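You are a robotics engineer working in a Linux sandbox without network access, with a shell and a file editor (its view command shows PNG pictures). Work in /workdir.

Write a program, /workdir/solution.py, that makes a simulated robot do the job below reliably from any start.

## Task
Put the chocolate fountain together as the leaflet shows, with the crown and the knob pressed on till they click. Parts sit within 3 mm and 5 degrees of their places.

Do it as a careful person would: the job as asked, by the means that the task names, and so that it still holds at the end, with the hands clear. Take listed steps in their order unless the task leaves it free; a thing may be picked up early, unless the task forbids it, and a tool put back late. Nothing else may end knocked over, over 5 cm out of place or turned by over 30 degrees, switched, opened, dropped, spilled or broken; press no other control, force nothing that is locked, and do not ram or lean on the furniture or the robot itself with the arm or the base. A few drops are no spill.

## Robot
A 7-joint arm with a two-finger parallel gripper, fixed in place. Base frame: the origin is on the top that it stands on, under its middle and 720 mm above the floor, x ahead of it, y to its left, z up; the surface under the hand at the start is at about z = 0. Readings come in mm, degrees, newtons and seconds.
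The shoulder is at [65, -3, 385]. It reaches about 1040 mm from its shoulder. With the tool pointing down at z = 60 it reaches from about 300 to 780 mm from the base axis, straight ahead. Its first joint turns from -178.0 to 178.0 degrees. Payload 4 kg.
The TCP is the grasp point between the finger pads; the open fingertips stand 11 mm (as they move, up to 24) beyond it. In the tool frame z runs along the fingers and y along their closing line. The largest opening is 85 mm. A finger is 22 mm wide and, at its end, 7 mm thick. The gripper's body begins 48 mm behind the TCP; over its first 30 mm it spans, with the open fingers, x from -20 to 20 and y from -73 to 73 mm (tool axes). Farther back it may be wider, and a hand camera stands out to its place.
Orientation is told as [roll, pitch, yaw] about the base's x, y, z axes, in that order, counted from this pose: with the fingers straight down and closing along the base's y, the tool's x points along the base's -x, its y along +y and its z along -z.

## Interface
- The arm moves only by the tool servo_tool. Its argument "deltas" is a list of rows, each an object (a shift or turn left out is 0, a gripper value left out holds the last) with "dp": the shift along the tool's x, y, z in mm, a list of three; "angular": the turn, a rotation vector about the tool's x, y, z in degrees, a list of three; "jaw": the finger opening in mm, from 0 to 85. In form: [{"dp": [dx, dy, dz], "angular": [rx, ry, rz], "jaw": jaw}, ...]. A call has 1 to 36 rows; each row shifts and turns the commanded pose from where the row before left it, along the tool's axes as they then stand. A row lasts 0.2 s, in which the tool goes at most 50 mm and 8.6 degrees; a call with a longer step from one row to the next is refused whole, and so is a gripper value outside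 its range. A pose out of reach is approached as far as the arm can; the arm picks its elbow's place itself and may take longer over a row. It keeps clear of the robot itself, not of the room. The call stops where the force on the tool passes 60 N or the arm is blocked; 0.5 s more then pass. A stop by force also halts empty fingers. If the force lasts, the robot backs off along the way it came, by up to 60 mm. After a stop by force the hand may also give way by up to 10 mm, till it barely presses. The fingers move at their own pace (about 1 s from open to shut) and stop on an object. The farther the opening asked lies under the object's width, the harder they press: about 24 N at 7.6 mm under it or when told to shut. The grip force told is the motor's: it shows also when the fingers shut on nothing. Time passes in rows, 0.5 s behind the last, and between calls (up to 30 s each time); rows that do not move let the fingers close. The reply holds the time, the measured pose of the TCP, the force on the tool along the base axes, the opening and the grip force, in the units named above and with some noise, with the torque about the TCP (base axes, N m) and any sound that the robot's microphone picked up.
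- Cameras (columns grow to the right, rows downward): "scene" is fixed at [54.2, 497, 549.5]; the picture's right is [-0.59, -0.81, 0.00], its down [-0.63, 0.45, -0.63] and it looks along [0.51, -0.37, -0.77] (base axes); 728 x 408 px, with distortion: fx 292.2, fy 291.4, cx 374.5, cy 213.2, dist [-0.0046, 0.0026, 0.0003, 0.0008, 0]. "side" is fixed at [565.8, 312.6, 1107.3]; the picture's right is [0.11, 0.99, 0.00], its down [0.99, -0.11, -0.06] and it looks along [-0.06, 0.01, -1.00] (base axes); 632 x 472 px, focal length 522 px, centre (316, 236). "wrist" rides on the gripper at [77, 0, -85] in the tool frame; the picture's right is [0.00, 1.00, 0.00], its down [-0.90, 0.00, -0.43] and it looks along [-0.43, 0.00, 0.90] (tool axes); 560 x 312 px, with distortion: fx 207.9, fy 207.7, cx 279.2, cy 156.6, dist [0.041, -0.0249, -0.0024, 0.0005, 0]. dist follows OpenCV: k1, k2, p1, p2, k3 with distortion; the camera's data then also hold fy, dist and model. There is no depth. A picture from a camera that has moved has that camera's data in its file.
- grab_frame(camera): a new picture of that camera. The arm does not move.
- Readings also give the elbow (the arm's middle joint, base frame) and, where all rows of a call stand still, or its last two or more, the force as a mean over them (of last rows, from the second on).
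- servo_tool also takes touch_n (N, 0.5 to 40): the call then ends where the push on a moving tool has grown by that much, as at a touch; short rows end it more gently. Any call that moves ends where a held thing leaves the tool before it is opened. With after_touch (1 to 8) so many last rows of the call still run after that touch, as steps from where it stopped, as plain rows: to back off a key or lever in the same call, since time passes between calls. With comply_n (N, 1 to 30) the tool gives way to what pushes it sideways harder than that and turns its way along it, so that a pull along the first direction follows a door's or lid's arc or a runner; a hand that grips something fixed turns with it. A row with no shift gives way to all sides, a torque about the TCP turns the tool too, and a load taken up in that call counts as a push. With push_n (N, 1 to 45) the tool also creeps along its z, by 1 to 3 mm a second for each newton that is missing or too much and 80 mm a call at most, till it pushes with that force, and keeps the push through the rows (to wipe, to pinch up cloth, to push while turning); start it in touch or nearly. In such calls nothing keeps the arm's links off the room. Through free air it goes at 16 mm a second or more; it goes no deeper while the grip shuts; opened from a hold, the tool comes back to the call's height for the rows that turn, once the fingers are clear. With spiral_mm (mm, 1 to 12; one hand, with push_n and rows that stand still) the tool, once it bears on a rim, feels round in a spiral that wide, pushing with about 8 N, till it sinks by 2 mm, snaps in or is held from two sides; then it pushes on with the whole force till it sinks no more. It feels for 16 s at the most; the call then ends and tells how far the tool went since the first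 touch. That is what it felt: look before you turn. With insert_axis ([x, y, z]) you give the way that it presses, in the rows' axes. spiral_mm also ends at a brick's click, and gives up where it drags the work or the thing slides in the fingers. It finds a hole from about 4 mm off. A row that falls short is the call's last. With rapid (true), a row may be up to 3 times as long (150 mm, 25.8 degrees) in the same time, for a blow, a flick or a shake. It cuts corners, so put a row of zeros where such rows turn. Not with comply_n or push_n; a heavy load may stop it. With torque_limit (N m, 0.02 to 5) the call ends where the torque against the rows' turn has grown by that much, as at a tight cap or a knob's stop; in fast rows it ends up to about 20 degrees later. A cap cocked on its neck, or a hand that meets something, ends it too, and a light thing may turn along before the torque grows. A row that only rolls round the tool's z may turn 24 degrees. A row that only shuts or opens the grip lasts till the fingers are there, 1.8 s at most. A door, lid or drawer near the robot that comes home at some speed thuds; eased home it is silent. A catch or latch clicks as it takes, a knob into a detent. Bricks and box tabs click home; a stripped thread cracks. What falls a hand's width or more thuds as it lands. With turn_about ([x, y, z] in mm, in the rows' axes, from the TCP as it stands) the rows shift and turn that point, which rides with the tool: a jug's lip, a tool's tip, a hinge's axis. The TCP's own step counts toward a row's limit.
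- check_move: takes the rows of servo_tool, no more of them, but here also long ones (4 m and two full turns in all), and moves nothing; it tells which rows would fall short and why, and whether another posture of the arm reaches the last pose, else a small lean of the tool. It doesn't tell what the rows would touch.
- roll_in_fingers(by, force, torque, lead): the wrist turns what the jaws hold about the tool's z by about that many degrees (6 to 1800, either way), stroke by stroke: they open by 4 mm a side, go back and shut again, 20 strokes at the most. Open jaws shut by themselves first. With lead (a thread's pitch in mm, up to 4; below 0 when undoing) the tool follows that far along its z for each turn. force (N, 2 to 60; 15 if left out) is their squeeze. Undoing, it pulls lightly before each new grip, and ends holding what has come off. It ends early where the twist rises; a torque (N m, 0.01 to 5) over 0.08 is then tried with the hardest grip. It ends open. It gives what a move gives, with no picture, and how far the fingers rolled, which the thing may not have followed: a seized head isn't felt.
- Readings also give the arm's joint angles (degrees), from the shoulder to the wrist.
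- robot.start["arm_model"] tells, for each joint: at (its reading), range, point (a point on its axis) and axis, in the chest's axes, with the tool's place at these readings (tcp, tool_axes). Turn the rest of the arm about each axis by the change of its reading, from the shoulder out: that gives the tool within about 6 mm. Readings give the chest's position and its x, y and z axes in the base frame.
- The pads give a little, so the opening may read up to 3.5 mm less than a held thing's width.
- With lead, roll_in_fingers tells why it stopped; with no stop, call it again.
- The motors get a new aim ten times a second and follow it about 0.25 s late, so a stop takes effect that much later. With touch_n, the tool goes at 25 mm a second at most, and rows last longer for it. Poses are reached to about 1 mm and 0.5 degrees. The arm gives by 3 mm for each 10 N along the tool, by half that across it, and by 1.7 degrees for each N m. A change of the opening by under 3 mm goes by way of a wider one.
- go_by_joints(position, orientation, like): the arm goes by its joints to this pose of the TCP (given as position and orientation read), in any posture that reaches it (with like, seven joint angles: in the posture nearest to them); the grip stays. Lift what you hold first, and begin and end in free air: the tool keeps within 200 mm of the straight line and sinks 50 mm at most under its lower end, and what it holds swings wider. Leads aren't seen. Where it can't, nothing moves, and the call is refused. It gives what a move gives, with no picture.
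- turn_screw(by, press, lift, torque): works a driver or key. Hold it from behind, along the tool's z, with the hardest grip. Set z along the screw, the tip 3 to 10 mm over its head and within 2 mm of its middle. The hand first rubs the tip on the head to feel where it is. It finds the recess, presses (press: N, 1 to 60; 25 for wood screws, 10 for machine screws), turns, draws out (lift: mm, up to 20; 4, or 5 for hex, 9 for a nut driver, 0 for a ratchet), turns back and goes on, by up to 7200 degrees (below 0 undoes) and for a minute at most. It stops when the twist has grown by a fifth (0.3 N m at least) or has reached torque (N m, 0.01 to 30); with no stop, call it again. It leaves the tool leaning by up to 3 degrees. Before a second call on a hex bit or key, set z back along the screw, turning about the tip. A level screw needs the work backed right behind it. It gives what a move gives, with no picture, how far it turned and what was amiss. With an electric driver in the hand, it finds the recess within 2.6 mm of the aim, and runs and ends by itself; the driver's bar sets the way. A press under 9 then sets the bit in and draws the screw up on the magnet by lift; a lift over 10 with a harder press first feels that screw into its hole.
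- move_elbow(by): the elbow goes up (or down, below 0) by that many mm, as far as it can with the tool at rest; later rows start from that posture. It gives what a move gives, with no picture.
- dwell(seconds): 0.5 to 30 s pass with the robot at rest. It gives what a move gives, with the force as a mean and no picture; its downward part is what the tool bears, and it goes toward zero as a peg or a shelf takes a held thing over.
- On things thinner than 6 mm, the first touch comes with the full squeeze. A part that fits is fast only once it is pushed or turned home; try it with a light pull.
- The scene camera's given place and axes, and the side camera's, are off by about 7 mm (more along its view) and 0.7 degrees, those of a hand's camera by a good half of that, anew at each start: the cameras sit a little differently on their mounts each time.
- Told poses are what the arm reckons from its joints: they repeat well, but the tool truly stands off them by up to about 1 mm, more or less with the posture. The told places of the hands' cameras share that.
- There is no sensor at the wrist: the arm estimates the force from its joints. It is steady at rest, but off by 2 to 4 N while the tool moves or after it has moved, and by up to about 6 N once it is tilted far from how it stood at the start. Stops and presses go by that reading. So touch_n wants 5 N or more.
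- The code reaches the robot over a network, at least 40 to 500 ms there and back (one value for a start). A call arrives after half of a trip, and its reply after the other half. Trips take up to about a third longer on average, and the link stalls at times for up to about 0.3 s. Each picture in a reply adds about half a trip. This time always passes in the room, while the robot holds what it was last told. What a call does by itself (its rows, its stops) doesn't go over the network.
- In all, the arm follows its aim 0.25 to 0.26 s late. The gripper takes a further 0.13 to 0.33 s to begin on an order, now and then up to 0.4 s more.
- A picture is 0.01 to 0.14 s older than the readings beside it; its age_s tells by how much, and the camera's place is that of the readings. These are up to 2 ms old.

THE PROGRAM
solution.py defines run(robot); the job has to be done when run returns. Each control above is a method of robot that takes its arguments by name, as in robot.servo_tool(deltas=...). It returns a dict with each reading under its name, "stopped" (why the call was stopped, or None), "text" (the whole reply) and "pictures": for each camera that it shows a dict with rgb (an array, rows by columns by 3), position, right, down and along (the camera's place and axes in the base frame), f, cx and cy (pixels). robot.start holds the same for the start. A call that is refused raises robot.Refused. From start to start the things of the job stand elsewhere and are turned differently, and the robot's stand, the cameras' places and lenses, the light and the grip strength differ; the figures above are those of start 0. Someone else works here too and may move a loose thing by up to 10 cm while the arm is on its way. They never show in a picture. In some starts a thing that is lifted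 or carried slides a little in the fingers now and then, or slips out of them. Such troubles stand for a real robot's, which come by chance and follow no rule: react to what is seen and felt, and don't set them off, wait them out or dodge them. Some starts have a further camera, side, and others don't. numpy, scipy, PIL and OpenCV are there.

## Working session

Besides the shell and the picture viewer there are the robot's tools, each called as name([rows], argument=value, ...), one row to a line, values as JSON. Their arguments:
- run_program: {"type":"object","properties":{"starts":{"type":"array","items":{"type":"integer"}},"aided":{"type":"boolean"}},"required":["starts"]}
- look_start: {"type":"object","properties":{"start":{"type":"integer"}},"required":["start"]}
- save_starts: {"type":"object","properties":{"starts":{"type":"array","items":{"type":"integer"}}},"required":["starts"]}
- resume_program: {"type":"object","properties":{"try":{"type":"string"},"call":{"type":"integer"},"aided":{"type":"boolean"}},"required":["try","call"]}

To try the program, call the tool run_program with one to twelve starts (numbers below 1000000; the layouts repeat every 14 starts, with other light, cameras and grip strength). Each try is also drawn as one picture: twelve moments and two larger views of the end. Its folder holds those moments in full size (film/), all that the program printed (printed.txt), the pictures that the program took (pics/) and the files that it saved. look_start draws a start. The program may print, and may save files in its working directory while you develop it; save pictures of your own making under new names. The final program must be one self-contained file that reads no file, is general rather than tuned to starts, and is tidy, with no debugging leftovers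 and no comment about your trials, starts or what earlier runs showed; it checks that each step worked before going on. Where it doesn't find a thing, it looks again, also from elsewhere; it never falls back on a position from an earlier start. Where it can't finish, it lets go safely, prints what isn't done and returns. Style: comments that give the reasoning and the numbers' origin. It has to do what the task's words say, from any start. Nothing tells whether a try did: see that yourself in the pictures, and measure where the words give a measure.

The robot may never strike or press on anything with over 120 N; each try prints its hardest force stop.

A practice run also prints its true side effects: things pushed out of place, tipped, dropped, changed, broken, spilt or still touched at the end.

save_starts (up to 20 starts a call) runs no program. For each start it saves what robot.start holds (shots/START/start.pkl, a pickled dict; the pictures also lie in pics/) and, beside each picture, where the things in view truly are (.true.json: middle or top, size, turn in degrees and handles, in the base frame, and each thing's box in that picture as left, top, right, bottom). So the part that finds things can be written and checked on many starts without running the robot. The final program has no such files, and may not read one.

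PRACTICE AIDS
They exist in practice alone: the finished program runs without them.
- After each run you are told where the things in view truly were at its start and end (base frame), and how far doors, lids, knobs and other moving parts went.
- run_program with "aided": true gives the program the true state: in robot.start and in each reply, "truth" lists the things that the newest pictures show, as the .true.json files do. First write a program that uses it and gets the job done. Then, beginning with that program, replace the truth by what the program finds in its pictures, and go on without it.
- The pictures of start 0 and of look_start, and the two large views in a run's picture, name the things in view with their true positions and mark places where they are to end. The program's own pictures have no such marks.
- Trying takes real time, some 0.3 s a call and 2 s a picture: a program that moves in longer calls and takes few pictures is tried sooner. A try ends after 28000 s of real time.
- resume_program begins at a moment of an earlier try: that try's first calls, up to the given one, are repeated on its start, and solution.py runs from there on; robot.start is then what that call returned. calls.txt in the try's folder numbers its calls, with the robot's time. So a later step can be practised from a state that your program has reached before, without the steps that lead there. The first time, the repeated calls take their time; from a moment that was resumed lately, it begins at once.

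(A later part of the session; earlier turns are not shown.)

```bash
cd /workdir && cat src/p1_geom.py src/p3_vision.py src/p3z_shapes.py
```

```text
from dataclasses import dataclass

import cv2
import numpy as np
from scipy.spatial.transform import Rotation

UP = np.array([0.0, 0.0, 1.0])


class Pose:
    """A place p and the axes R (as columns) of a frame."""

    def __init__(self, p, R=np.eye(3)):
        self.p, self.R = np.array(p, float), np.array(R, float)

    def __call__(self, points):
        return np.asarray(points, float) @ self.R.T + self.p

    def __mul__(self, other):
        return Pose(self(other.p), self.R @ other.R)

    def inverse(self):
        return Pose(-self.p @ self.R, self.R.T)

    def shifted(self, by):
        return Pose(self.p + by, self.R)

    def turned(self, by, about=None):
        """Turned by a rotation vector (degrees, outer axes) about a point, or about its own place."""
        about = self.p if about is None else about
        return Pose(about + turn(by) @ (self.p - about), turn(by) @ self.R)

    @property
    def axis(self):
        return self.R[:, 2]


def turn(vector):
    return Rotation.from_rotvec(np.array(vector, float), degrees=True).as_matrix()


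def turn_between(a, b):
    """The shortest turn (rotation vector, degrees) that brings the unit vector a onto b."""
    normal = np.cross(a, b)
    return normal * angle_between(a, b) / max(np.linalg.norm(normal), 1e-9)


def angle_between(a, b):
    return np.degrees(np.arctan2(np.linalg.norm(np.cross(a, b)), a @ b))


def tilt_of(pose):
    return angle_between(pose.axis, UP)


def heading(azimuth):
    return np.array([np.cos(np.radians(azimuth)), np.sin(np.radians(azimuth)), 0.0])


def azimuth_of(vector):
    return np.degrees(np.arctan2(vector[1], vector[0]))


def wrap(angle, period=360):
    return (angle + period / 2) % period - period / 2


def flat_distance(a, b):
    return np.linalg.norm((np.asarray(a) - b)[..., :2], axis=-1)


def fingertip(width):
    """How far the fingertips stand beyond the TCP: they swing on 57 mm links, from 11 (open) to 24."""
    return 24 - 57 + np.sqrt(57 ** 2 - (width / 2 - 6) ** 2)


def finger_blocks(width):
    """Corner points (tool frame) of convex blocks that enclose the fingers and the palm."""
    y, z = width / 2, fingertip(width)
    outlines = [(11, [(y, z), (y + 7.5, z), (y + 14, z - 38), (y, z - 38)]),
                (19.5, [(y + 1, z - 42), (y + 10, z - 37), (y + 20, z - 48), (22, -80), (6, -74)]),
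                (13, [(y + 2, z - 38), (y + 14, z - 38), (y + 32, z - 48), (70, -85), (20, -85)]),
                (30, [(0, -63), (30, -63), (30, -90), (0, -90)])]
    return [np.array([(a * half, side * y, z) for y, z in outline for a in (-1, 1)])
            for half, outline in outlines for side in (-1, 1)]


def turn_from(a, b):
    """The turn (rotation vector, degrees, outer axes) that brings the axes a onto b."""
    return Rotation.from_matrix(b @ a.T).as_rotvec(degrees=True)


class Picture:
    """One picture of the wrist camera; `mount` is that camera's error on the hand (3 shifts, 3 turns)."""

    def __init__(self, data, tool, width, mount):
        self.tool, self.width = tool, width
        u, _, vt = np.linalg.svd(np.array([data['right'], data['down'], data['along']], float).T)
        self.told = Pose(data['position'], u @ vt)
        self.focal = np.array([data['f'], data.get('fy', data['f'])])
        self.centre = np.array([data['cx'], data['cy']])
        self.dist = np.array(data.get('dist', np.zeros(5)), float)
        rgb = cv2.GaussianBlur(data['rgb'].astype(np.float32), (0, 0), 0.6)
        self.rgb = rgb / np.median(rgb)  # so that bright and dim rooms look alike
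        # Steel fades into the boards in brightness but not in colour, so colour counts threefold for edges.
        grey = self.rgb.mean(2, keepdims=True)
        self.tone = grey + 3 * (self.rgb - grey)
        # Each pixel's edge, as a vector at twice the edge's angle (so that its sign doesn't count).
        gx, gy = (cv2.Sobel(self.tone, -1, *order) / 8 for order in ((1, 0), (0, 1)))
        power = np.sum(gx * gx + gy * gy, 2) + (0.05 * (self.rgb.mean(2) + 0.3)) ** 2
        self.grain = np.dstack([np.sum(gx * gx - gy * gy, 2), np.sum(2 * gx * gy, 2)]) / power[..., None]
        self.grain = cv2.GaussianBlur(self.grain, (0, 0), 0.7)
        self.set_mount(mount)

    def set_mount(self, mount):
        self.camera = self.told * Pose(mount[:3], turn(mount[3:]))
        self.free = np.zeros(self.rgb.shape[:2], np.uint8)
        self.free[4:-4, 4:-4] = 1
        for block in finger_blocks(self.width):
            hull = cv2.convexHull(self.project(self.tool(block), distort=False).astype(np.int32))
            cv2.fillConvexPoly(self.free, hull, 0)
        self.free = cv2.erode(self.free, np.ones((4, 4), np.uint8))

    def project(self, points, camera=None, distort=True):
        q = (camera or self.camera).inverse()(points)
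        xy = q[..., :2] / np.maximum(q[..., 2:], 1.0)
        if distort:
            k1, k2, p1, p2, k3 = self.dist
            x, y = xy[..., 0], xy[..., 1]
            r2 = np.minimum(x * x + y * y, 2.6)  # the lens model holds only out to the picture's corners
            gain = 1 + r2 * (k1 + r2 * (k2 + r2 * k3))
            near = r2 < 2.6
            xy = np.stack([x * gain + near * (2 * p1 * x * y + p2 * (r2 + 2 * x * x)),
                           y * gain + near * (2 * p2 * x * y + p1 * (r2 + 2 * y * y))], -1)
        return np.clip(xy * self.focal + self.centre, -3000, 3000)

    def sample(self, layer, uv, mode=cv2.INTER_LINEAR):
        uv = np.asarray(uv, np.float32)
        rows = uv.reshape(len(uv), -1, 2)
        return cv2.remap(layer, rows, None, mode).reshape(uv.shape[:-1] + layer.shape[2:])

    def shows(self, uv):
        return self.sample(self.free, uv, cv2.INTER_NEAREST) > 0


class Shape:
    """A part that is round about its z axis, with the origin in the middle of its underside.

    section: (radius, height) corners of its cut, which hides what lies behind it.
    rings: (radius, height) of the circles that show as edges.
    sides: pairs of such corners; the cone between them shows as a silhouette.
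    """

    def __init__(self, section, rings, sides=()):
        self.section = np.array(section, float)
        self.section[:, 1] += 1e-3 * np.arange(len(section))  # so that no face is exactly flat
        self.rings, self.sides = rings, sides
        self.radius, self.height = np.max(section, axis=0)
        self.middle = UP * self.height / 2
        corners = [np.linspace(a, b, int(np.hypot(*(b - a)) / 14) + 2) for a, b in zip(self.section, self.section[1:])]
        self.skin = np.array([r * heading(a) + z * UP for r, z in np.concatenate(corners) for a in range(0, 360, 30)])

    def distance(self, points):
        """About how far the nearest of these points (own frame) is from the part, with its hollows filled."""
        r, z = self.section.T
        beyond = np.maximum(np.hypot(points[:, :1], points[:, 1:2]) - r, points[:, 2:] - z)
        return np.maximum(beyond, -points[:, 2:]).min()

    def hides(self, points, eye):
        """Which points (own frame) lie behind the part: each ray to the eye is cut with each cone."""
        ray = eye - points
        ray /= np.linalg.norm(ray, axis=1, keepdims=True)
        (r0, z0), (r1, z1) = self.section[:-1].T, self.section[1:].T
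        slope = (r1 - r0) / (z1 - z0)
        at, grow = r0 + slope * (points[:, 2:] - z0), slope * ray[:, 2:]
        a = np.sum(ray[:, :2] ** 2, 1)[:, None] - grow ** 2
        b = np.sum(ray[:, :2] * points[:, :2], 1)[:, None] - at * grow
        c = np.sum(points[:, :2] ** 2, 1)[:, None] - at ** 2
        hidden = np.zeros(len(points), bool)
        with np.errstate(all='ignore'):
            for sign in (-1, 1):
                t = (-b + sign * np.sqrt(b * b - a * c)) / a
                along = (points[:, 2:] + t * ray[:, 2:] - z0) / (z1 - z0)
                hidden |= np.any((t > 1.5) & (along >= 0) & (along <= 1), axis=1)
        return hidden

    def edges(self, eye):
        """Points on the edges as seen from the eye (own frame), their directions, and which edge each is on."""
        spacing = np.linalg.norm(eye - self.middle) / 70  # about 3 pixels
        points, tangents = [], []
        for r, z in self.rings:
            a = np.linspace(0, 2 * np.pi, int(np.clip(2 * np.pi * r / spacing, 16, 90)), endpoint=False)
            points.append(np.c_[r * np.cos(a), r * np.sin(a), z + 0 * a])
            tangents.append(np.c_[-np.sin(a), np.cos(a), 0 * a])
        for (r0, z0), (r1, z1) in self.sides:
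            # The rays graze the cone where its radius, continued to the eye's height, is the eye's foot.
            graze = (r0 + (r1 - r0) * (eye[2] - z0) / (z1 - z0)) / max(np.hypot(eye[0], eye[1]), 1e-6)
            line = np.zeros((0, 6))
            for sign in (-1, 1) if abs(graze) < 0.95 else ():
                out = heading(azimuth_of(eye) + sign * np.degrees(np.arccos(graze)))
                a, b = r0 * out + z0 * UP, r1 * out + z1 * UP
                seen = np.linalg.norm(np.cross(b - a, eye - a)) / np.linalg.norm(eye - a)
                s = np.linspace(0, 1, int(seen / spacing) + 3)[1:-1, None]
                line = np.r_[line, np.c_[a + s * (b - a), 0 * s + (b - a) / np.linalg.norm(b - a)]]
            points.append(line[:, :3])
            tangents.append(line[:, 3:])
        label = np.repeat(np.arange(len(points)), [len(p) for p in points])
        return np.concatenate(points), np.concatenate(tangents), label


class Base(Shape):
    """The motor housing, and the console that stands out from it along its x: a box with rounded edges."""

    FRONT, SIDE, TOP, ROUND = 137.3, 35.5, 29.7, 8.0

    def distance(self, points):
        x, y, z = points.T
        return min(super().distance(points), np.max([-x, x - self.FRONT, abs(y) - self.SIDE, z - self.TOP], 0).min())

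    def edges(self, eye):
        points, tangents, label = super().edges(eye)
        x, y = self.FRONT - self.ROUND, self.SIDE - self.ROUND
        for z, up in ((self.TOP - self.ROUND, UP), (self.ROUND, -UP)):
            for a, b, out in (((78, y, z), (x, y, z), heading(90)), ((78, -y, z), (x, -y, z), heading(-90)),
                              ((x, -y, z), (x, y, z), heading(0))):
                a, b = np.array(a), np.array(b)
                normal = np.cross(b - a, eye - a)
                normal *= np.sign(normal @ out) / np.linalg.norm(normal)
                if normal @ up > 0:  # the rays graze this edge's rounding
                    s = np.linspace(0.05, 0.95, 20)[:, None]
                    points = np.r_[points, a + s * (b - a) + self.ROUND * normal]
                    tangents = np.r_[tangents, 0 * s + (b - a) / np.linalg.norm(b - a)]
                    label = np.r_[label, np.full(len(s), -1)]
        return points, tangents, label


class Auger(Shape):
    """Seen from an end, its thin flights merge into a cylinder; from the side, the core shows between them."""

    # Only the bare rod and the socket tell where it lies lengthwise, so their sides are counted three times.
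    CORE = Shape([(0, 0), (9, 0), (9, 17), (5, 17), (5, 165.5), (0, 165.5)], [(4.3, 165.6), (8.8, 0)],
                 [((5.1, 22), (5.1, 134))] + 3 * [((5.1, 134), (5.1, 165)), ((9.1, 0), (9.1, 16))])

    def as_seen_from(self, eye):
        return self.CORE if 50 < angle_between(eye - self.middle, UP) < 130 else super()

    def hides(self, points, eye):
        return self.as_seen_from(eye).hides(points, eye)

    def edges(self, eye):
        return self.as_seen_from(eye).edges(eye)


class Trace:
    """A part's visible edge points in one picture, and the picture's edges along the normal of each."""

    STEP = 0.5  # pixels

    def __init__(self, shape, pose, picture, reach, others=()):
        self.picture = picture
        points, tangents, label = shape.edges(pose.inverse()(picture.camera.p))
        uv = picture.project(pose(points))
        along = picture.project(pose(points + 0.1 * tangents)) - uv
        seen = ~shape.hides(points, pose.inverse()(picture.camera.p))
        whole = max(seen.sum(), 1)
        seen &= picture.shows(uv)
        for body, at in others:
            seen &= ~body.hides(at.inverse()(pose(points)), at.inverse()(picture.camera.p))
        self.share = seen.sum() / whole
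        along = along[seen] / np.maximum(np.linalg.norm(along[seen], axis=1, keepdims=True), 1e-9)
        self.points, self.label, self.uv = points[seen], label[seen], uv[seen]
        self.normal = along[:, ::-1] * [1, -1]
        self.offsets = np.arange(-np.ceil(reach) - 2, np.ceil(reach) + 2.1, self.STEP)
        self.strength = np.zeros((len(self.uv), len(self.offsets)))
        if len(self.uv):
            grid = (self.uv[:, None, None] + self.offsets[:, None, None] * self.normal[:, None, None]
                    + np.array([-1.5, 0, 1.5])[:, None] * along[:, None, None])
            tone = picture.sample(picture.tone, grid, cv2.INTER_CUBIC)
            across = np.linalg.norm(np.gradient(tone.mean(2), self.STEP, axis=1), axis=2)
            lengthwise = np.linalg.norm(tone[:, :, 2] - tone[:, :, 0], axis=2) / 3
            self.strength = across * picture.shows(grid[:, :, 1])
            grain = 0.035 * (tone.mean((2, 3)) + 0.3)
            # An edge counts as far as it stands out from the grain and runs the right way.
            self.merit = self.strength ** 2 / (self.strength ** 2 + (3 * lengthwise) ** 2 + grain ** 2)
            self.peak = np.zeros_like(self.strength, bool)
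            s = self.strength
            self.peak[:, 1:-1] = (s[:, 1:-1] > s[:, :-2]) & (s[:, 1:-1] >= s[:, 2:]) & (s[:, :-2] * s[:, 2:] > 0)
        else:
            self.merit, self.peak = self.strength, self.strength > 0

    def shift(self, pose, camera=None):
        """How far (pixels) each point lies along its normal when the part has this pose."""
        return np.sum((self.picture.project(pose(self.points), camera) - self.uv) * self.normal, 1)

    def match(self, shift, spread):
        """For each point the best edge near its shifted place: the edge's offset and its merit."""
        score = self.peak * self.merit * np.exp(-0.5 * ((self.offsets - shift[:, None]) / spread) ** 2)
        rows, k = np.arange(len(score)), np.clip(score.argmax(1), 1, len(self.offsets) - 2)
        a, b, c = (self.strength[rows, k + d] for d in (-1, 0, 1))
        fine = np.clip(0.5 * (c - a) / np.maximum(2 * b - a - c, 1e-9), -0.5, 0.5)
        return self.offsets[k] + fine * self.STEP, self.merit[rows, k] * (score[rows, k] > 0.003)


def tier(rim, collar):
    bore = collar - 3.45
    return Shape([(bore, 0), (rim, 0), (rim - 1.5, 3), (0.4 * collar + 0.6 * rim, 11), (collar, 16), (collar, 25), (bore, 25), (bore, 16)],
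                 [(rim, -0.3), (rim - 0.9, 3.4), (collar, 25), (bore, 25)])


SHAPES = {
    'base': Base([(74, 0), (74, 6), (71, 8), (67, 53), (66, 59), (7.7, 59), (7.7, 70), (4, 71), (4, 85), (0, 85)],
                  [(66.05, 59), (67.1, 53.6)]),
    'basin': Shape([(8, 0), (62, 0), (76, 12), (86.5, 35.8), (83.2, 35.8), (74, 14), (60, 4), (13, 4), (13, 11), (8, 11), (8, 0)],
                   [(86.5, 35.8), (83.1, 35.9), (7.8, 11.4)]),
    'auger': Auger([(0, 0), (8.5, 0), (8.5, 16), (11, 18), (11, 128), (5, 130), (5, 165.5), (0, 165.5)],
                   [(4.3, 165.6), (8.8, 0)], [((5.1, 136), (5.1, 165)), ((12, 20), (12, 126)), ((9, 0), (9, 14))]),
    'tower': Shape([(13.5, 0), (27, 0), (27, 49), (24.5, 51), (24.5, 77), (22, 79), (22, 105), (19.5, 107), (19.5, 133), (17, 135), (16.55, 164.8), (13.45, 164.8), (13.5, 0)],
                   [(16.55, 164.8), (13.45, 164.8), (19.3, 133.5), (21.85, 105.5), (24.4, 77.5), (27.1, 48.8), (27, -0.3)],
                   [((16.9, 135), (16.9, 165)), ((19.4, 107), (19.4, 133)), ((21.9, 79), (21.9, 105)), ((24.4, 51), (24.4, 77)), ((26.9, 0), (26.9, 49))]),
    'largest tier': tier(62, 27.9), 'large tier': tier(53, 25.4), 'small tier': tier(44, 22.9), 'smallest tier': tier(35, 20.4),
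    'crown': Shape([(17.5, 0), (20, 0), (20, 12), (26.8, 23.8), (24.3, 24), (15.8, 13), (13.5, 13), (13.5, 8), (17.5, 8), (17.5, 0)],
                   [(26.8, 23.7), (24.25, 24.1), (15.8, 13.1), (13.45, 13), (20.25, 0)], [((20.1, 0), (20.1, 12))]),
    'knob': Shape([(0, 0), (12.8, 0), (12.8, 12), (11.3, 19.3), (0, 19.3)], [(11.3, 19.3), (12.7, 0)], [((12.8, 0), (12.8, 12))]),
}
BOARD = 8.0
```

```bash
cd /workdir && cat src/p4_fit.py; cat dev/tail.py dev/sub.py dev/drop.py dev/slip.py; ls runs | tail -30
```

```text
def freedom(shift, tilt=(0, 0, 0), axes=np.eye(3)):
    """The ways a pose may be off, as rows of shift (mm) and turn (degrees), each one standard deviation."""
    rows = np.diag([*shift, *tilt]).astype(float) @ np.kron(np.eye(2), axes.T)
    return rows[np.any(rows != 0, axis=1)]


class Fit:
    """The pose near a guess at which a shape's edges lie on the edges of the pictures.

    quality is the share of the visible outline that lies on an edge, count the number of its points,
    share how much of the outline the best picture shows.
    """

    def __init__(self, shape, guess, pictures, ways, others=(), pivot=None):
        pivot = guess.p if pivot is None else pivot

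        def place(q):
            return guess.turned(q @ ways[:, 3:], pivot).shifted(q @ ways[:, :3])

        def trace(q, reach):
            traces = [Trace(shape, place(q), picture, reach, others) for picture in pictures]
            traces = [t for t in traces if len(t.uv) >= 5]
            return traces, [np.stack([t.shift(place(q + d)) for d in np.eye(len(q)) * 0.02], 1) / 0.02 for t in traces]

        q = np.zeros(len(ways))
        self.pose, self.quality, self.count, self.share, self.traces = guess, 0.0, 0, 0.0, []
        traces, slopes = trace(q, 0)
        if not traces:
            return
        # Reflections make false edges, so the pose is first sought among random tries, in narrowing rounds.
        spread = max(np.percentile(np.linalg.norm(s, axis=1), 80) for s in slopes)
        tries = np.random.default_rng(0).normal(size=(min(60 * 3 ** (len(q) - 1), 2000), len(q)))
        tries[0], scale = 0, 1.0
        while scale * spread > 0.6:
            traces, slopes = trace(q, min(2.5 * scale * spread + 1, 30))
            score = -1.0 * np.sum((q + scale * tries) ** 2, 1)
            for t, slope in zip(traces, slopes):
                width = max(0.2 * scale * spread, 0.7)
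                blur = np.exp(-0.5 * ((t.offsets - t.offsets[:, None]) / width) ** 2)
                merit = np.max((t.merit * t.peak)[:, :, None] * blur, axis=1)
                k = np.rint((scale * tries @ slope.T - t.offsets[0]) / t.STEP).astype(int)
                score += merit[np.arange(len(merit)), np.clip(k, 0, len(t.offsets) - 1)].sum(1)
            q, scale = q + scale * tries[score.argmax()], scale * 0.45
        # Then by least squares on the nearest edges, with less and less weight for those that stay off.
        for tolerance in (1.2, 0.8, 0.6, 0.5):
            traces, slopes = trace(q, 2)
            normal, pull = np.eye(len(q)), -q
            for t, slope in zip(traces, slopes):
                offset, merit = t.match(np.zeros(len(slope)), 1.5 * tolerance)
                weight = merit / (1 + (offset / tolerance) ** 2) ** 2 / EDGE_NOISE ** 2
                normal, pull = normal + slope.T * weight @ slope, pull + slope.T @ (weight * offset)
            q = q + np.linalg.solve(normal, pull)
        self.pose = place(q)
        self.traces, _ = trace(q, 2)
        if self.traces:
            offset, merit = np.concatenate([t.match(np.zeros(len(t.uv)), 0.8) for t in self.traces], 1)
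            self.quality, self.count = np.mean(merit * np.exp(-0.5 * (offset / 0.7) ** 2)), len(merit)
            self.share = max(t.share for t in self.traces)

    def weakest(self):
        """The quality among the edges that run one way, for the worst way. A table's edge fits one way only."""
        ways = np.array([heading(a)[:2] for a in range(0, 180, 30)]).T
        hits, weights = 0, 1
        for t in self.traces:
            offset, merit = t.match(np.zeros(len(t.uv)), 0.8)
            weight = (t.normal @ ways) ** 8
            hits, weights = hits + (merit * np.exp(-0.5 * (offset / 0.7) ** 2)) @ weight, weights + weight.sum(0)
        return np.min(hits / weights)


EDGE_NOISE = 0.8  # pixels; more than a single edge scatters, because neighbouring points err alike


def scan(shape, rest, pictures, low, high, slack=0):
    """Likely poses, best first, of a shape that lies like `rest` anywhere in the rectangle from low to high.

    Every 2 mm the outline is laid over each picture's edges. It is worked out afresh only for each 40 mm tile.
    """
    tiles = np.ceil((np.array(high) - low) / 40).astype(int).clip(1)
    within = np.stack(np.meshgrid(*[np.arange(-19, 20, 2)] * 2, indexing='ij'), -1)
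    total, weight = np.zeros(tiles * 20), np.zeros(tiles * 20)
    for picture in pictures:
        score, share = np.zeros(total.shape, np.float32), np.zeros(total.shape, np.float32)
        for i, j in np.ndindex(*tiles):
            pose = rest.shifted([low[0] + 40 * i + 20, low[1] + 40 * j + 20, 0])
            middle = pose(shape.middle)
            if np.linalg.norm(middle - picture.camera.p) > 520 or angle_between(middle - picture.camera.p, picture.camera.axis) > 55:
                continue
            eye = pose.inverse()(picture.camera.p)
            points, tangents, label = shape.edges(eye)
            keep = np.flatnonzero((label >= 0) & ~shape.hides(points, eye))
            keep = keep[::len(keep) // 70 + 1]
            points = pose(points[keep])
            uv = picture.project(points)
            du, dv = (picture.project(points + 0.1 * tangents[keep] @ pose.R.T) - uv).T
            wanted = np.c_[dv * dv - du * du, -2 * du * dv] / np.maximum(du * du + dv * dv, 1e-12)[:, None]
            slope = np.stack([picture.project(points + d) - picture.project(points - d) for d in np.eye(3)[:2]]) / 2
            uv = uv + np.tensordot(within, slope, 1)
            seen = picture.shows(uv)
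            tile = np.s_[20 * i:20 * i + 20, 20 * j:20 * j + 20]
            score[tile] = np.mean(np.sum(picture.sample(picture.grain, uv) * wanted, -1) * seen, -1)
            share[tile] = seen.mean(-1)
        total += cv2.dilate(score, np.ones((slack + 1, slack + 1), np.uint8))
        weight += share
    score = cv2.GaussianBlur(total / (weight + 0.4), (0, 0), 0.3 * slack + 0.3)
    peaks = np.argwhere((score == cv2.dilate(score, np.ones((9, 9), np.uint8))) & (score > 0.05))
    peaks = peaks[np.argsort(-score[tuple(peaks.T)])]
    return [(score[i, j], rest.shifted([low[0] + 2 * i + 1, low[1] + 2 * j + 1, 0])) for i, j in peaks]


def calibrate(sightings, pictures, mount):
    """The camera's error on the hand, such that each part stands at one place in all pictures of it.

    sightings: for each part its shape and its pose; they are given back with the poses corrected.
    """
    traces = []
    for k, (shape, pose) in enumerate(sightings):
        for picture in pictures:
            fit = Fit(shape, pose, [picture], freedom((4, 4, 3)))
            if fit.quality > 0.42 and fit.share > 0.6:
                traces.append((k, fit.traces[0]))
    poses = [pose for _, pose in sightings]
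    matches = [t.match(np.zeros(len(t.uv)), 0.8) for _, t in traces]
    size = 6 + 2 * len(poses)
    prior = np.r_[1 / np.array([4, 4, 5, 0.4, 0.4, 0.4]) ** 2, np.full(size - 6, 1e-3)]  # as the task states it
    for tolerance in (8, 4, 2, 1, 0.7, 0.7):
        normal, pull = np.diag(prior), -prior * np.r_[mount, np.zeros(size - 6)]
        for (k, t), (offset, merit) in zip(traces, matches):
            camera = t.picture.told * Pose(mount[:3], turn(mount[3:]))
            shift = t.shift(poses[k], camera)
            slope = np.zeros((len(shift), size))
            for i, d in enumerate(np.eye(6) * 0.01):
                slope[:, i] = (t.shift(poses[k], camera * Pose(d[:3], turn(d[3:]))) - shift) / 0.01
            for i, d in enumerate(np.eye(3)[:2] * 0.01):
                slope[:, 6 + 2 * k + i] = (t.shift(poses[k].shifted(d), camera) - shift) / 0.01
            weight = merit / (1 + ((offset - shift) / tolerance) ** 2) ** 2 / EDGE_NOISE ** 2
            normal, pull = normal + slope.T * weight @ slope, pull + slope.T @ (weight * (offset - shift))
        step = np.linalg.solve(normal, pull)
        mount = mount + step[:6]
        poses = [pose.shifted([*d, 0]) for pose, d in zip(poses, step[6:].reshape(-1, 2))]
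    return mount, [(shape, pose) for (shape, _), pose in zip(sightings, poses)]


def brightness(shape, pose, picture):
    """How much whiter a part is than what lies round it: the ratio in their darkest colour."""
    eye = pose.inverse()(picture.camera.p)
    across = np.cross(UP, eye) / max(np.hypot(eye[0], eye[1]), 1e-6)
    middle = np.linspace(0.3, 1, 12)[:, None] * shape.height * UP
    levels = []
    for offsets in (np.array([-2, 0, 2]), np.array([-1, 1]) * (shape.radius + 6)):
        uv = picture.project(pose(middle[:, None] + offsets[:, None] * across)).reshape(-1, 2)
        levels.append(picture.sample(picture.rgb, uv)[picture.shows(uv)].min(1))
    return np.percentile(levels[0], 25) / np.median(levels[1]) if min(map(len, levels)) > 3 else 0.0


def darkness(shape, pose, picture):
    """How light a part is in its brightest colour, as a share of the picture's usual level."""
    uv = picture.project(pose(shape.skin[~shape.hides(shape.skin, pose.inverse()(picture.camera.p))]))
    levels = picture.sample(picture.rgb, uv)[picture.shows(uv)].max(1)
    return np.median(levels) if len(levels) > 3 else 1.0


def board_turn(pictures, near):
    """The direction of the blue board's sides (degrees, -45 to 45), from its outline seen from above."""
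    grid = near + np.stack([*np.meshgrid(*[np.arange(-300, 300, 2.0)] * 2, indexing='ij'), np.zeros((300, 300))], -1)
    votes = np.zeros(grid.shape[:2])
    for picture in pictures:
        uv = picture.project(grid)
        red, green, blue = picture.sample(picture.rgb, uv).transpose(2, 0, 1)
        votes += picture.shows(uv) * np.where((blue > 1.4 * red) & (blue > 1.15 * green), 1, -1)
    mask = cv2.morphologyEx((votes > 0).astype(np.uint8), cv2.MORPH_OPEN, np.ones((5, 5), np.uint8))
    outlines, _ = cv2.findContours(mask, cv2.RETR_EXTERNAL, cv2.CHAIN_APPROX_NONE)
    if not outlines:
        return 0.0
    return wrap(-cv2.minAreaRect(max(outlines, key=cv2.contourArea))[2], 90)


def best_views(shape, pose, pictures):
    """The one or two pictures that show a part at that pose largest and most completely."""
    worth = [Trace(shape, pose, p, 0).share ** 2 / np.linalg.norm(pose.p - p.camera.p) for p in pictures]
    return [pictures[k] for k in np.argsort(worth)[::-1][:2] if worth[k] > 0.6 * max(worth) > 0]


def console_edges(base, pictures):
    """How much edge the pictures show along the outline of the console, for this pose of the base."""
    traces = [Trace(SHAPES['base'], base, picture, 4) for picture in pictures]
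    return sum(np.sum((t.merit * t.peak)[t.label < 0].max(1, initial=0)) for t in traces)


# ---- development logging
import pickle as _pk, time as _tm, traceback as _tb
_LOG = open('log.txt', 'w'); _S = {'truth': {}, 'n': 0, 'pics': 0, 't': 0, 'meta': [], 'last': {}}
_TN = {'base':'chocolate fountain base','basin':'fountain basin','auger':'fountain auger','tower':'fountain tower','largest tier':'largest fountain tier','large tier':'large fountain tier','small tier':'small fountain tier','smallest tier':'smallest fountain tier','crown':'fountain crown','knob':'control knob'}
def _log(*a): print(*a, file=_LOG, flush=True)
def _v(x, k=1): return '[' + ' '.join(f'{a:.{k}f}' for a in np.ravel(x)) + ']'
def _ps(p): return 'None' if not p else _v(p.p) + ' tilt' + _v(np.degrees(p.axis[:2]))
def _tr(n):
    t = _S['truth'].get(_TN[n])
    if not t: return ''
    c = np.array(t['centre'], float)
    if n == 'base': c -= 32 * heading(t['yaw'] - 90)
    return f" TRUE{_v(c[:2])} z{t['foot_top_z']} yaw{t['yaw'] - 90} tilt{t['tilt']}"
class _Rob:
    def __init__(s, r): s._r = r; s.start = r.start; s.Refused = r.Refused
    def __getattr__(s, k):
        f = getattr(s._r, k)
        def g(**kw):
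            _S['n'] += 1; r = f(**kw)
            if 'time_s' in r: _S['t'] = r['time_s']
            if 'position' in r: _S['last'] = r
            if k == 'grab_frame': _S['truth'] = {t['name']: t for t in r.get('truth') or []}
            if r.get('heard'): _log('      HEARD', r['heard'])
            if r.get('stopped') and 'changed by as much' not in r['stopped']: _log('      STOPPED', r['stopped'])
            return r
        return g
def _wrap(cls, name, after=None, before=None):
    f = getattr(cls, name)
    def g(self, *a, **k):
        b = before(self, *a, **k) if before else None
        r = f(self, *a, **k)
        if after: after(self, r, b, *a, **k)
        return r
    setattr(cls, name, g)
def _step(s, r, b, shift, spin=np.zeros(3), **k):
    l = _S['last']
    _log(f"  #{_S['n']} t{_S['t']:.0f} step{_v(shift)} {k} p{_v(s.tool.p)} err{_v(s.tool.p - b.p - shift)} {_v(turn_from(turn(spin) @ b.R, s.tool.R))} F{_v(l['contact_force'], 0)} w{s.width}", (s.stopped or '')[:60], _v(l['joint angles'], 0) if np.linalg.norm(shift) > 100 else '')
_wrap(Arm, 'step', _step, lambda s, *a, **k: s.tool)
_wrap(Arm, 'grip', lambda s, r, b, o: _log(f"  #{_S['n']} grip {o} w{s.width} g{_S['last']['gripper_force']} moved{_v(s.tool.p - b.p)} F{_v(_S['last']['contact_force'], 0)}"), lambda s, o: s.tool)
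def _look(s, r, b):
    r.n = _S['n']; _log(f"  #{_S['n']} LOOK")
    j = _S['job'].scene
    _S['meta'].append(dict(n=_S['n'], tool=(s.tool.p, s.tool.R), w=s.width, mount=s.mount, truth=list(_S['truth'].values()), held=j.held, in_hand=j.in_hand and (j.in_hand.p, j.in_hand.R), built=list(j.built), base=j.base and (j.base.p, j.base.R), loose={n: (p.p, p.R) for n, p in j.loose.items()}))
    _pk.dump(_S['meta'], open('meta.pkl', 'wb'))
_wrap(Arm, 'look', _look)
_wrap(Arm, 'reaches', lambda s, r, b, p: r or _log('  NOT IN REACH'))
def _fit(s, r, b, shape, guess, pictures, ways, *a, **k):
    if _S.get('quiet'): return
    n = [n for n, x in SHAPES.items() if x is shape][0]
    _log(f"      fit {n} {[getattr(p, 'n', 0) for p in pictures]} q{s.quality:.2f} n{s.count} sh{max([t.share for t in s.traces] + [0]):.2f} {_ps(s.pose)} d{_v(s.pose.p - guess.p)}" + (f" yaw{azimuth_of(s.pose.R[:, 0]):.1f}" if n == 'base' else '') + _tr(n))
_wrap(Fit, '__init__', _fit)
def _q(v):
    _S['quiet'] = v
_wrap(Job, 'learn_mount', lambda s, r, b, *a: (_q(False), _log('MOUNT', _v(s.arm.mount, 2))), lambda *a: _q(True))
_wrap(Scene, 'candidates', lambda s, r, b, n, *a: (_q(False), _log('CANDIDATES', n, [f'{m:.2f} ' + _ps(p) for m, p in r], _tr(n))), lambda *a: _q(True))
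_wrap(Job, 'pick_out', lambda s, r, b, n, *a: _log('PICKED', n, r, _ps(s.scene.loose.get(n)), _tr(n)))
_wrap(Job, 'press', lambda s, r, b, n, f: (_log('PRESSED', n, round(r, 1)), _S.setdefault('gaps', []).append(f'<{r:.1f}>')))
_wrap(Job, 'fetch', lambda s, r, b, n: _log('TAKEN', n, s.way, _ps(s.scene.in_hand)), lambda s, n: _log('FETCH', n))
_wrap(Job, 'look_for', None, lambda s, n, *a: (_log('LOOK_FOR', n), print('look_for', n, _S['n'])))
_wrap(Job, 'inspect_fountain', None, lambda s: _log('INSPECT'))
_wrap(Job, 'put_back', None, lambda s: _log('PUT_BACK'))
_wrap(Trouble, '__init__', lambda s, r, b, m: _log('TROUBLE', m))
def _held(s, r, b, p):
    _log('   HELD', _v(s.in_hand.p), 'change', _v(s.in_hand.p - b.p), _v(turn_between(b.axis, s.in_hand.axis)))
    if np.linalg.norm(s.in_hand.p - b.p) > 2.5: _S.setdefault('gaps', []).append(f'(slid {np.linalg.norm(s.in_hand.p - b.p):.0f})')
_wrap(Scene, 'sight_held', _held, lambda s, p: s.in_hand)
def _lower(s, r, b, *a):
    c = s.scene
    _log('   GAP', round(r, 1), 'az', a[0], 'off', _v(a[1]), 'lateral', _v((s.arm.tool * c.in_hand).p[:2] - c.home(c.held).p[:2])); _S.setdefault('gaps', []).append(f'{c.held[0]}{r:.0f}')
_wrap(Job, 'lower', _lower)
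_wrap(Job, '__init__', lambda s, r, b, *a: _S.update(job=s))
_run = run
def run(robot):
    t = _tm.time()
    try: _run(_Rob(robot))
    except Exception: _log(_tb.format_exc()); print(_tb.format_exc()[-600:])
    print(' '.join(_S.get('gaps', [])), f"| calls {_S['n']} sim {_S['t']:.0f}")
def sub(p, *pairs):
    s=open(p).read()
    for a,b in pairs:
        assert a in s, a
        s=s.replace(a,b)
    open(p,'w').write(s)
def between(p, a, b, new):
    s=open(p).read(); i=s.index(a); j=s.index(b,i); open(p,'w').write(s[:i]+new+s[j:])


# ---- practice: lay parts on their sides on purpose, and leave the click parts unpressed
_rng = None; _todo = set(); _install = Job.install; _lower0 = Job.lower
def _inst(s):
    arm, scene, name = s.arm, s.scene, s.scene.held
    if name not in _todo: return _install(s)
    _todo.discard(name)
    tall = name in ('auger', 'tower')
    for k in range(3000):
        lean = _rng.choice([-1, 1]) * (22 if name == 'auger' else 35) if tall else 78
        R = hand(_rng.uniform(-150, 210), lean); pts = s.load() @ R.T
        spot = np.array([_rng.uniform(340, 500), _rng.uniform(60, 200), 12 if tall else 34])
        pose = Pose(spot - [*pts.mean(0)[:2], pts[:, 2].min()], R)
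        if scene.crowding(pose, 85) + scene.crowding(pose.shifted(UP * 30), 85, load=s.load()) + strain(pose) + strain(s.raised(pose)) < 15 + k / 50 and arm.reaches(s.route(pose) + [pose]): break
    s.follow(s.route(pose), 30); arm.go(pose, pace=20)
    scene.loose[name], scene.held = Pose([*spot[:2], BOARD]), None
    arm.grip(85); arm.robot.dwell(seconds=2); s.move(arm.tool.shifted(UP * 60), pace=15)
    raise Trouble('laid down')
def _low(s, azimuth, offset):
    if _S.get('nopress') and STEPS[s.scene.held].clicks:
        for h in (14, 12, 3.5): s.feel(s.over_seat(azimuth, h), pace=3, touch=7)
        return 3
    return _lower0(s, azimuth, offset)
def _practice(s):
    global _rng
    _rng = np.random.default_rng(int(abs(s.arm.robot.start['pictures']['scene']['position'][0]) * 1000))
    s.survey(); s.inspect_fountain()
    _todo.update([['auger', 'knob'], ['auger', 'knob'], ['auger', 'crown']][_rng.integers(3)]); _S['nopress'] = _rng.random() < 0.6
    print(sorted(_todo), _S['nopress'])
    for name in ('basin', 'auger', 'tower', 'crown', 'knob'):
        try: s.fit_part(name)
        except Trouble as e:
            print('FAILED', e)
            if name in ('auger', 'tower'): break
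Job.install = _inst; Job.lower = _low; Job.run = _practice


# ---- practice: open the fingers over the seat, as if the part had slipped there
_rng = None; _todo = {}; _held0 = Scene.sight_held
def _sh(c, picture):
    _held0(c, picture)
    name = c.held; s = _S['job']
    if name in _todo:
        _todo[name] -= 1
        if _todo[name] < 0:
            del _todo[name]
            c.loose[name], c.held = Pose([*(s.arm.tool * c.in_hand).p[:2], BOARD]), None
            s.arm.grip(s.gripped + PLAY); s.arm.robot.dwell(seconds=1)
            raise Trouble('let go at %.0f' % ((s.arm.tool * c.in_hand).p[2] - c.home(name).p[2]))
_run0 = Job.run
def _practice(s):
    global _rng
    _rng = np.random.default_rng(int(abs(s.arm.robot.start['pictures']['scene']['position'][0]) * 1000))
    for n in STEPS:
        if _rng.random() < (0.25 if n in ('auger', 'basin', 'tower') else 0.5): _todo[n] = _rng.integers(len(STEPS[n].stations))
    print(_todo)
    _run0(s)
Scene.sight_held = _sh; Job.run = _practice
018_start64
018_start65
018_start66
018_start67
018_start68
018_start69
019_start70
019_start71
019_start72
019_start73
019_start74
019_start75
019_start76
019_start77
019_start78
019_start79
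019_start80
019_start81
020_start82
020_start83
020_start84
020_start85
020_start86
020_start87
020_start88
020_start89
020_start90
020_start91
020_start92
020_start93
```

```bash
cd /workdir && grep -n -A14 'TROUBLE' runs/020_start83/log.txt | grep -v '      fit' | cut -c1-220 | head -70; echo ------; grep -n -A14 'TROUBLE' runs/020_start85/log.txt | grep -v '      fit' | cut -c1-220 | head -60
```

```text
142:TROUBLE let go at 70
143-  #77 t144 step[0.0 0.0 94.9] {} p[353.7 337.0 400.4] err[-0.1 0.0 0.4] [0.1 0.0 0.0] F[1 1 0] w28.5  
144-INSPECT
145-  #79 t149 step[-22.0 36.6 -142.5] {'pace': 48, 'jaw': 85} p[378.2 336.6 277.6] err[-0.0 -0.2 -0.4] [-0.2 0.1 0.3] F[-0 0 -0] w85.1  [53 28 9 94 -5 58 -45]
146-  #80 t150 step[0.0 0.2 -118.3] {} p[387.3 344.4 187.2] err[9.1 7.6 27.9] [2.1 -0.3 -0.4] F[3 1 50] w85.1  [50 36 7 100 -8 42 -42]
147:TROUBLE the arm fell short of its goal
148-  #81 t152 step[0.0 0.0 212.8] {} p[378.0 336.5 372.5] err[-9.3 -7.9 -27.5] [-1.7 0.4 0.2] F[0 1 -2] w85.1  [52 22 9 85 -4 73 -46]
149-INSPECT
150-  #83 t157 step[-22.8 37.4 -142.3] {'pace': 48, 'jaw': 85} p[377.3 337.5 277.6] err[-0.9 0.7 -0.4] [-0.3 -0.3 -0.1] F[-0 1 -0] w85.1  [52 28 8 95 -4 58 -46]
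151-  #84 t159 step[0.9 -0.7 -118.3] {} p[378.6 336.5 158.9] err[0.4 -0.3 -0.4] [0.1 0.1 -0.1] F[-2 -0 2] w85.1  [50 39 6 102 -6 40 -44]
152-  #85 LOOK
155-LOOK_FOR auger
156-  #86 t161 step[0.0 0.0 119.1] {'pace': 48} p[378.1 336.1 278.7] err[-0.5 -0.4 0.7] [-0.0 -0.1 -0.0] F[-2 1 1] w85.1  [51 28 7 95 -4 58 -46]
157-  #87 t163 step[85.6 -40.8 -0.7] {'pace': 48, 'jaw': 85} p[463.9 295.7 277.4] err[0.2 0.4 -0.6] [0.1 0.2 0.3] F[-1 1 -0] w85.1  
158-  #88 LOOK
159-  #89 t164 step[-83.3 71.7 0.6] {'pace': 48, 'jaw': 85} p[379.9 368.0 278.2] err[-0.7 0.6 0.2] [-0.3 -0.3 0.1] F[1 -0 2] w85.1  [44 25 -6 100 5 44 -4]
160-  #90 LOOK
161-  #91 t166 step[-82.4 71.4 -0.2] {'pace': 48, 'jaw': 85} p[297.0 439.3 277.7] err[-0.5 -0.1 -0.3] [0.2 0.2 -0.1] F[1 -0 0] w85.1  [59 27 -6 98 7 46 -19]
--
261:TROUBLE let go at 140
262-  #148 t279 step[0.0 0.0 123.4] {} p[351.6 329.0 400.4] err[-0.6 0.2 0.4] [-0.1 -0.1 -0.1] F[-1 -1 -1] w73.6  [-39 12 -71 122 -46 31 86]
263-INSPECT
264-  #150 t286 step[-21.4 36.5 -142.4] {'pace': 48, 'jaw': 85} p[378.6 336.3 277.5] err[-0.2 -0.7 -0.5] [-0.2 0.1 0.0] F[-2 1 2] w85.1  [51 28 7 94 -4 58 -46]
265-  #151 t287 step[0.2 0.7 -58.2] {} p[378.9 337.0 218.9] err[0.1 0.0 -0.4] [-0.2 0.2 0.0] F[-1 1 1] w85.1  
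266-  #152 LOOK
269-LOOK_FOR largest tier
270-  #153 t289 step[0.0 0.0 59.1] {'pace': 48} p[378.1 336.5 278.5] err[-0.8 -0.5 0.5] [0.1 -0.1 0.1] F[-2 0 0] w85.1  
271-  #154 t291 step[86.0 -38.3 -0.5] {'pace': 48, 'jaw': 85} p[464.7 298.5 278.6] err[0.6 0.3 0.6] [0.3 0.0 -0.0] F[-2 -0 1] w85.1  
272-  #155 LOOK
273-  #156 t292 step[-84.0 71.5 -0.6] {'pace': 48, 'jaw': 85} p[380.4 369.6 277.1] err[-0.3 -0.4 -0.9] [0.1 0.0 -0.2] F[-1 0 -0] w85.1  [45 26 -6 100 4 44 -3]
274-  #157 LOOK
275-  #158 t294 step[-83.0 72.2 0.9] {'pace': 48, 'jaw': 85} p[297.3 442.2 278.1] err[-0.1 0.4 0.1] [-0.1 -0.0 0.3] F[1 -1 0] w85.1  [59 27 -5 97 7 46 -19]
--
317:TROUBLE let go at 111
318-  #186 t343 step[0.0 0.0 122.7] {} p[353.5 329.8 399.8] err[0.7 -0.3 -0.2] [-0.0 -0.1 -0.1] F[-0 2 -0] w69.6  [-41 36 -96 121 24 24 18]
319-INSPECT
320-  #188 t351 step[-20.6 37.1 -142.8] {'pace': 48, 'jaw': 85} p[379.6 336.8 276.7] err[0.2 0.0 -1.3] [-0.2 0.3 -0.2] F[-1 -0 0] w85.1  [51 28 7 94 -4 58 -46]
321-  #189 t352 step[-0.2 -0.0 -57.4] {} p[379.4 337.3 219.3] err[0.0 0.5 0.0] [-0.0 -0.0 0.5] F[-1 0 -2] w85.1  
322-  #190 LOOK
325-LOOK_FOR large tier
326-  #191 t353 step[0.0 0.0 58.7] {'pace': 48} p[378.8 336.6 278.6] err[-0.6 -0.7 0.6] [0.1 -0.1 -0.1] F[0 1 -0] w85.1  
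327-  #192 t355 step[85.1 -38.2 -0.6] {'pace': 48, 'jaw': 85} p[464.7 298.7 278.3] err[0.8 0.3 0.3] [-0.1 0.1 0.1] F[-0 1 0] w85.1  
328-  #193 LOOK
329-  #194 t357 step[-84.2 71.4 -0.3] {'pace': 48, 'jaw': 85} p[379.4 369.9 277.3] err[-1.1 -0.2 -0.7] [-0.1 -0.0 -0.0] F[-1 1 2] w85.1  [44 26 -7 100 5 45 -4]
330-  #195 LOOK
331-  #196 t358 step[-82.3 72.0 0.7] {'pace': 48, 'jaw': 85} p[297.7 442.3 277.8] err[0.6 0.4 -0.2] [-0.1 -0.0 -0.1] F[-0 1 2] w85.1  [60 27 -4 97 6 46 -18]
--
379:TROUBLE let go at 38
380-  #226 t407 step[0.0 0.0 167.6] {} p[343.8 333.0 400.5] err[-0.5 -0.8 0.5] [0.1 -0.1 -0.0] F[1 0 2] w62.5  [55 3 -19 124 62 41 -98]
381-INSPECT
382-  #228 t415 step[-21.8 35.7 -141.8] {'pace': 48, 'jaw': 85} p[378.1 336.2 278.0] err[-0.7 0.8 0.0] [-0.2 0.1 -0.1] F[-2 2 1] w85.1  [51 28 8 94 -4 58 -46]
383-  #229 t416 step[0.7 -0.8 -58.7] {} p[378.7 334.5 219.6] err[-0.1 -0.9 0.3] [0.1 -0.2 0.0] F[0 -0 3] w85.1  
384-  #230 LOOK
387-LOOK_FOR small tier
388-  #231 t418 step[0.0 0.0 58.4] {'pace': 48} p[378.6 334.6 278.4] err[-0.1 0.1 0.4] [0.2 -0.1 0.0] F[-2 2 0] w85.1  
389-  #232 t420 step[84.2 -39.5 -0.4] {'pace': 48, 'jaw': 85} p[463.3 295.8 278.3] err[0.5 0.7 0.3] [-0.3 0.1 -0.0] F[-0 0 1] w85.1  
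390-  #233 LOOK
391-  #234 t421 step[-83.6 71.3 -0.3] {'pace': 48, 'jaw': 85} p[379.5 366.6 277.5] err[-0.2 -0.5 -0.5] [0.0 -0.1 -0.0] F[1 2 2] w85.1  [44 25 -6 101 4 44 -4]
392-  #235 LOOK
393-  #236 t423 step[-83.0 72.5 0.5] {'pace': 48, 'jaw': 85} p[296.2 438.9 277.6] err[-0.3 -0.2 -0.4] [-0.1 -0.1 -0.0] F[0 1 1] w85.1  [59 27 -6 98 7 46 -20]
------
140:TROUBLE let go at 70
141-  #75 t144 step[0.0 0.0 95.0] {} p[383.7 376.8 400.3] err[-0.2 0.1 0.3] [0.0 0.0 -0.1] F[1 -2 -1] w28.3  
142-INSPECT
143-  #77 t151 step[5.1 65.0 -142.0] {'pace': 48, 'jaw': 85} p[404.6 365.6 278.0] err[-0.5 0.7 0.0] [-0.2 -0.1 0.4] F[1 -2 -0] w85.1  [55 33 13 86 -8 62 -70]
144-  #78 t152 step[0.5 -0.7 -118.7] {} p[413.8 367.9 185.9] err[8.7 3.0 26.6] [0.9 -0.1 0.0] F[4 -8 44] w85.1  [52 41 11 92 -10 48 -67]
145:TROUBLE the arm fell short of its goal
146-  #79 t154 step[0.0 0.0 214.1] {} p[405.0 364.6 374.1] err[-8.8 -3.3 -25.9] [-0.7 0.0 0.0] F[2 -0 -2] w85.1  [54 28 13 76 -6 77 -71]
147-INSPECT
148-  #81 t161 step[4.9 65.0 -142.5] {'pace': 48, 'jaw': 85} p[405.0 364.3 277.0] err[-0.1 -0.6 -1.0] [-0.2 0.5 0.2] F[1 -2 -1] w85.1  [54 33 12 86 -7 62 -70]
149-  #82 t163 step[0.1 0.6 -117.7] {} p[412.1 370.5 188.3] err[7.0 5.6 29.0] [1.0 0.1 -0.1] F[4 -5 47] w85.1  [53 40 11 92 -11 49 -67]
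150:TROUBLE the arm fell short of its goal
151-  #83 t165 step[0.0 0.0 211.7] {} p[405.4 365.1 371.6] err[-6.7 -5.4 -28.4] [-1.0 -0.2 -0.1] F[0 -0 -1] w85.1  [55 28 14 76 -7 76 -71]
152-INSPECT
153-  #85 t172 step[4.9 64.9 -141.3] {'pace': 48, 'jaw': 85} p[404.8 364.8 278.4] err[-0.3 -0.1 0.4] [-0.1 0.1 0.1] F[1 -3 -2] w85.1  [54 33 12 86 -7 62 -70]
154-  #86 t173 step[0.3 0.1 -119.1] {} p[414.5 369.8 188.1] err[9.4 4.9 28.8] [1.0 -0.2 0.0] F[5 -5 48] w85.1  [52 40 10 92 -10 48 -68]
155:TROUBLE the arm fell short of its goal
156-  #87 t175 step[0.0 0.0 211.9] {} p[405.2 365.0 371.7] err[-9.3 -4.8 -28.3] [-1.1 -0.1 -0.2] F[2 -1 1] w85.1  [54 28 13 76 -6 76 -72]
157-INSPECT
158-  #89 t182 step[5.1 64.9 -141.6] {'pace': 48, 'jaw': 85} p[405.0 365.0 278.5] err[-0.1 0.1 0.5] [-0.2 -0.2 0.1] F[-2 -2 -3] w85.1  [55 33 13 86 -7 62 -70]
159-  #90 t184 step[0.1 -0.1 -119.2] {} p[413.4 369.9 188.3] err[8.3 5.0 29.0] [1.2 -0.1 0.3] F[4 -4 47] w85.1  [52 40 10 92 -10 48 -67]
160:TROUBLE the arm fell short of its goal
161-  #91 t186 step[0.0 0.0 211.7] {} p[404.7 364.2 371.7] err[-8.7 -5.7 -28.3] [-1.0 0.0 0.0] F[2 -1 0] w85.1  [54 28 13 77 -6 76 -71]
162-INSPECT
163-  #93 t192 step[5.0 65.4 -141.7] {'pace': 48, 'jaw': 85} p[405.1 365.6 278.3] err[-0.0 0.7 0.3] [-0.4 -0.1 -0.1] F[-1 -2 0] w85.1  [55 33 13 86 -8 62 -70]
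164-  #94 t194 step[0.0 -0.7 -119.0] {} p[413.3 369.5 188.2] err[8.2 4.6 28.9] [1.3 -0.0 0.0] F[3 -5 48] w85.1  [52 40 11 92 -11 48 -67]
165:TROUBLE the arm fell short of its goal
166-  #95 t196 step[0.0 0.0 211.8] {} p[404.2 364.8 372.0] err[-9.1 -4.7 -28.0] [-1.1 -0.1 0.0] F[1 -2 -2] w85.1  [55 28 13 77 -6 76 -71]
167-INSPECT
168-  #97 t203 step[5.0 64.7 -141.6] {'pace': 48, 'jaw': 85} p[405.4 365.0 277.8] err[0.3 0.1 -0.2] [-0.1 -0.0 -0.1] F[2 -1 -1] w85.1  [54 33 12 86 -7 62 -71]
169-  #98 t205 step[-0.3 -0.1 -118.5] {} p[412.9 370.3 188.4] err[7.8 5.4 29.1] [1.0 -0.1 0.1] F[3 -4 47] w85.1  [53 40 11 92 -10 48 -67]
170:TROUBLE the arm fell short of its goal
171-  #99 t206 step[0.0 0.0 211.6] {} p[404.8 364.9 371.2] err[-8.1 -5.4 -28.8] [-0.8 0.0 -0.1] F[1 -3 -2] w85.1  [55 28 13 77 -6 76 -71]
172-INSPECT
173-  #101 t214 step[4.5 65.1 -141.9] {'pace': 48, 'jaw': 85} p[404.7 365.5 278.2] err[-0.4 0.6 0.2] [0.2 -0.0 -0.1] F[1 -2 -1] w85.1  [54 33 12 87 -7 61 -70]
174-  #102 t215 step[0.4 -0.6 -118.9] {} p[412.9 369.7 188.1] err[7.8 4.8 28.8] [1.1 0.3 0.1] F[4 -5 48] w85.1  [53 40 11 91 -11 49 -67]
175:TROUBLE the arm fell short of its goal
176:TROUBLE the auger could not be fitted
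177-  #103 t216 step[0.0 0.0 89.9] {} p[404.7 364.8 249.0] err[-8.2 -4.9 -29.0] [-1.2 -0.3 -0.1] F[2 -2 -1] w85.1  
178:TROUBLE the arm fell short of its goal
179-  #104 grip 85 w85.1 g0.0 moved[0.0 -0.1 -0.4] F[2 -2 -2]
```

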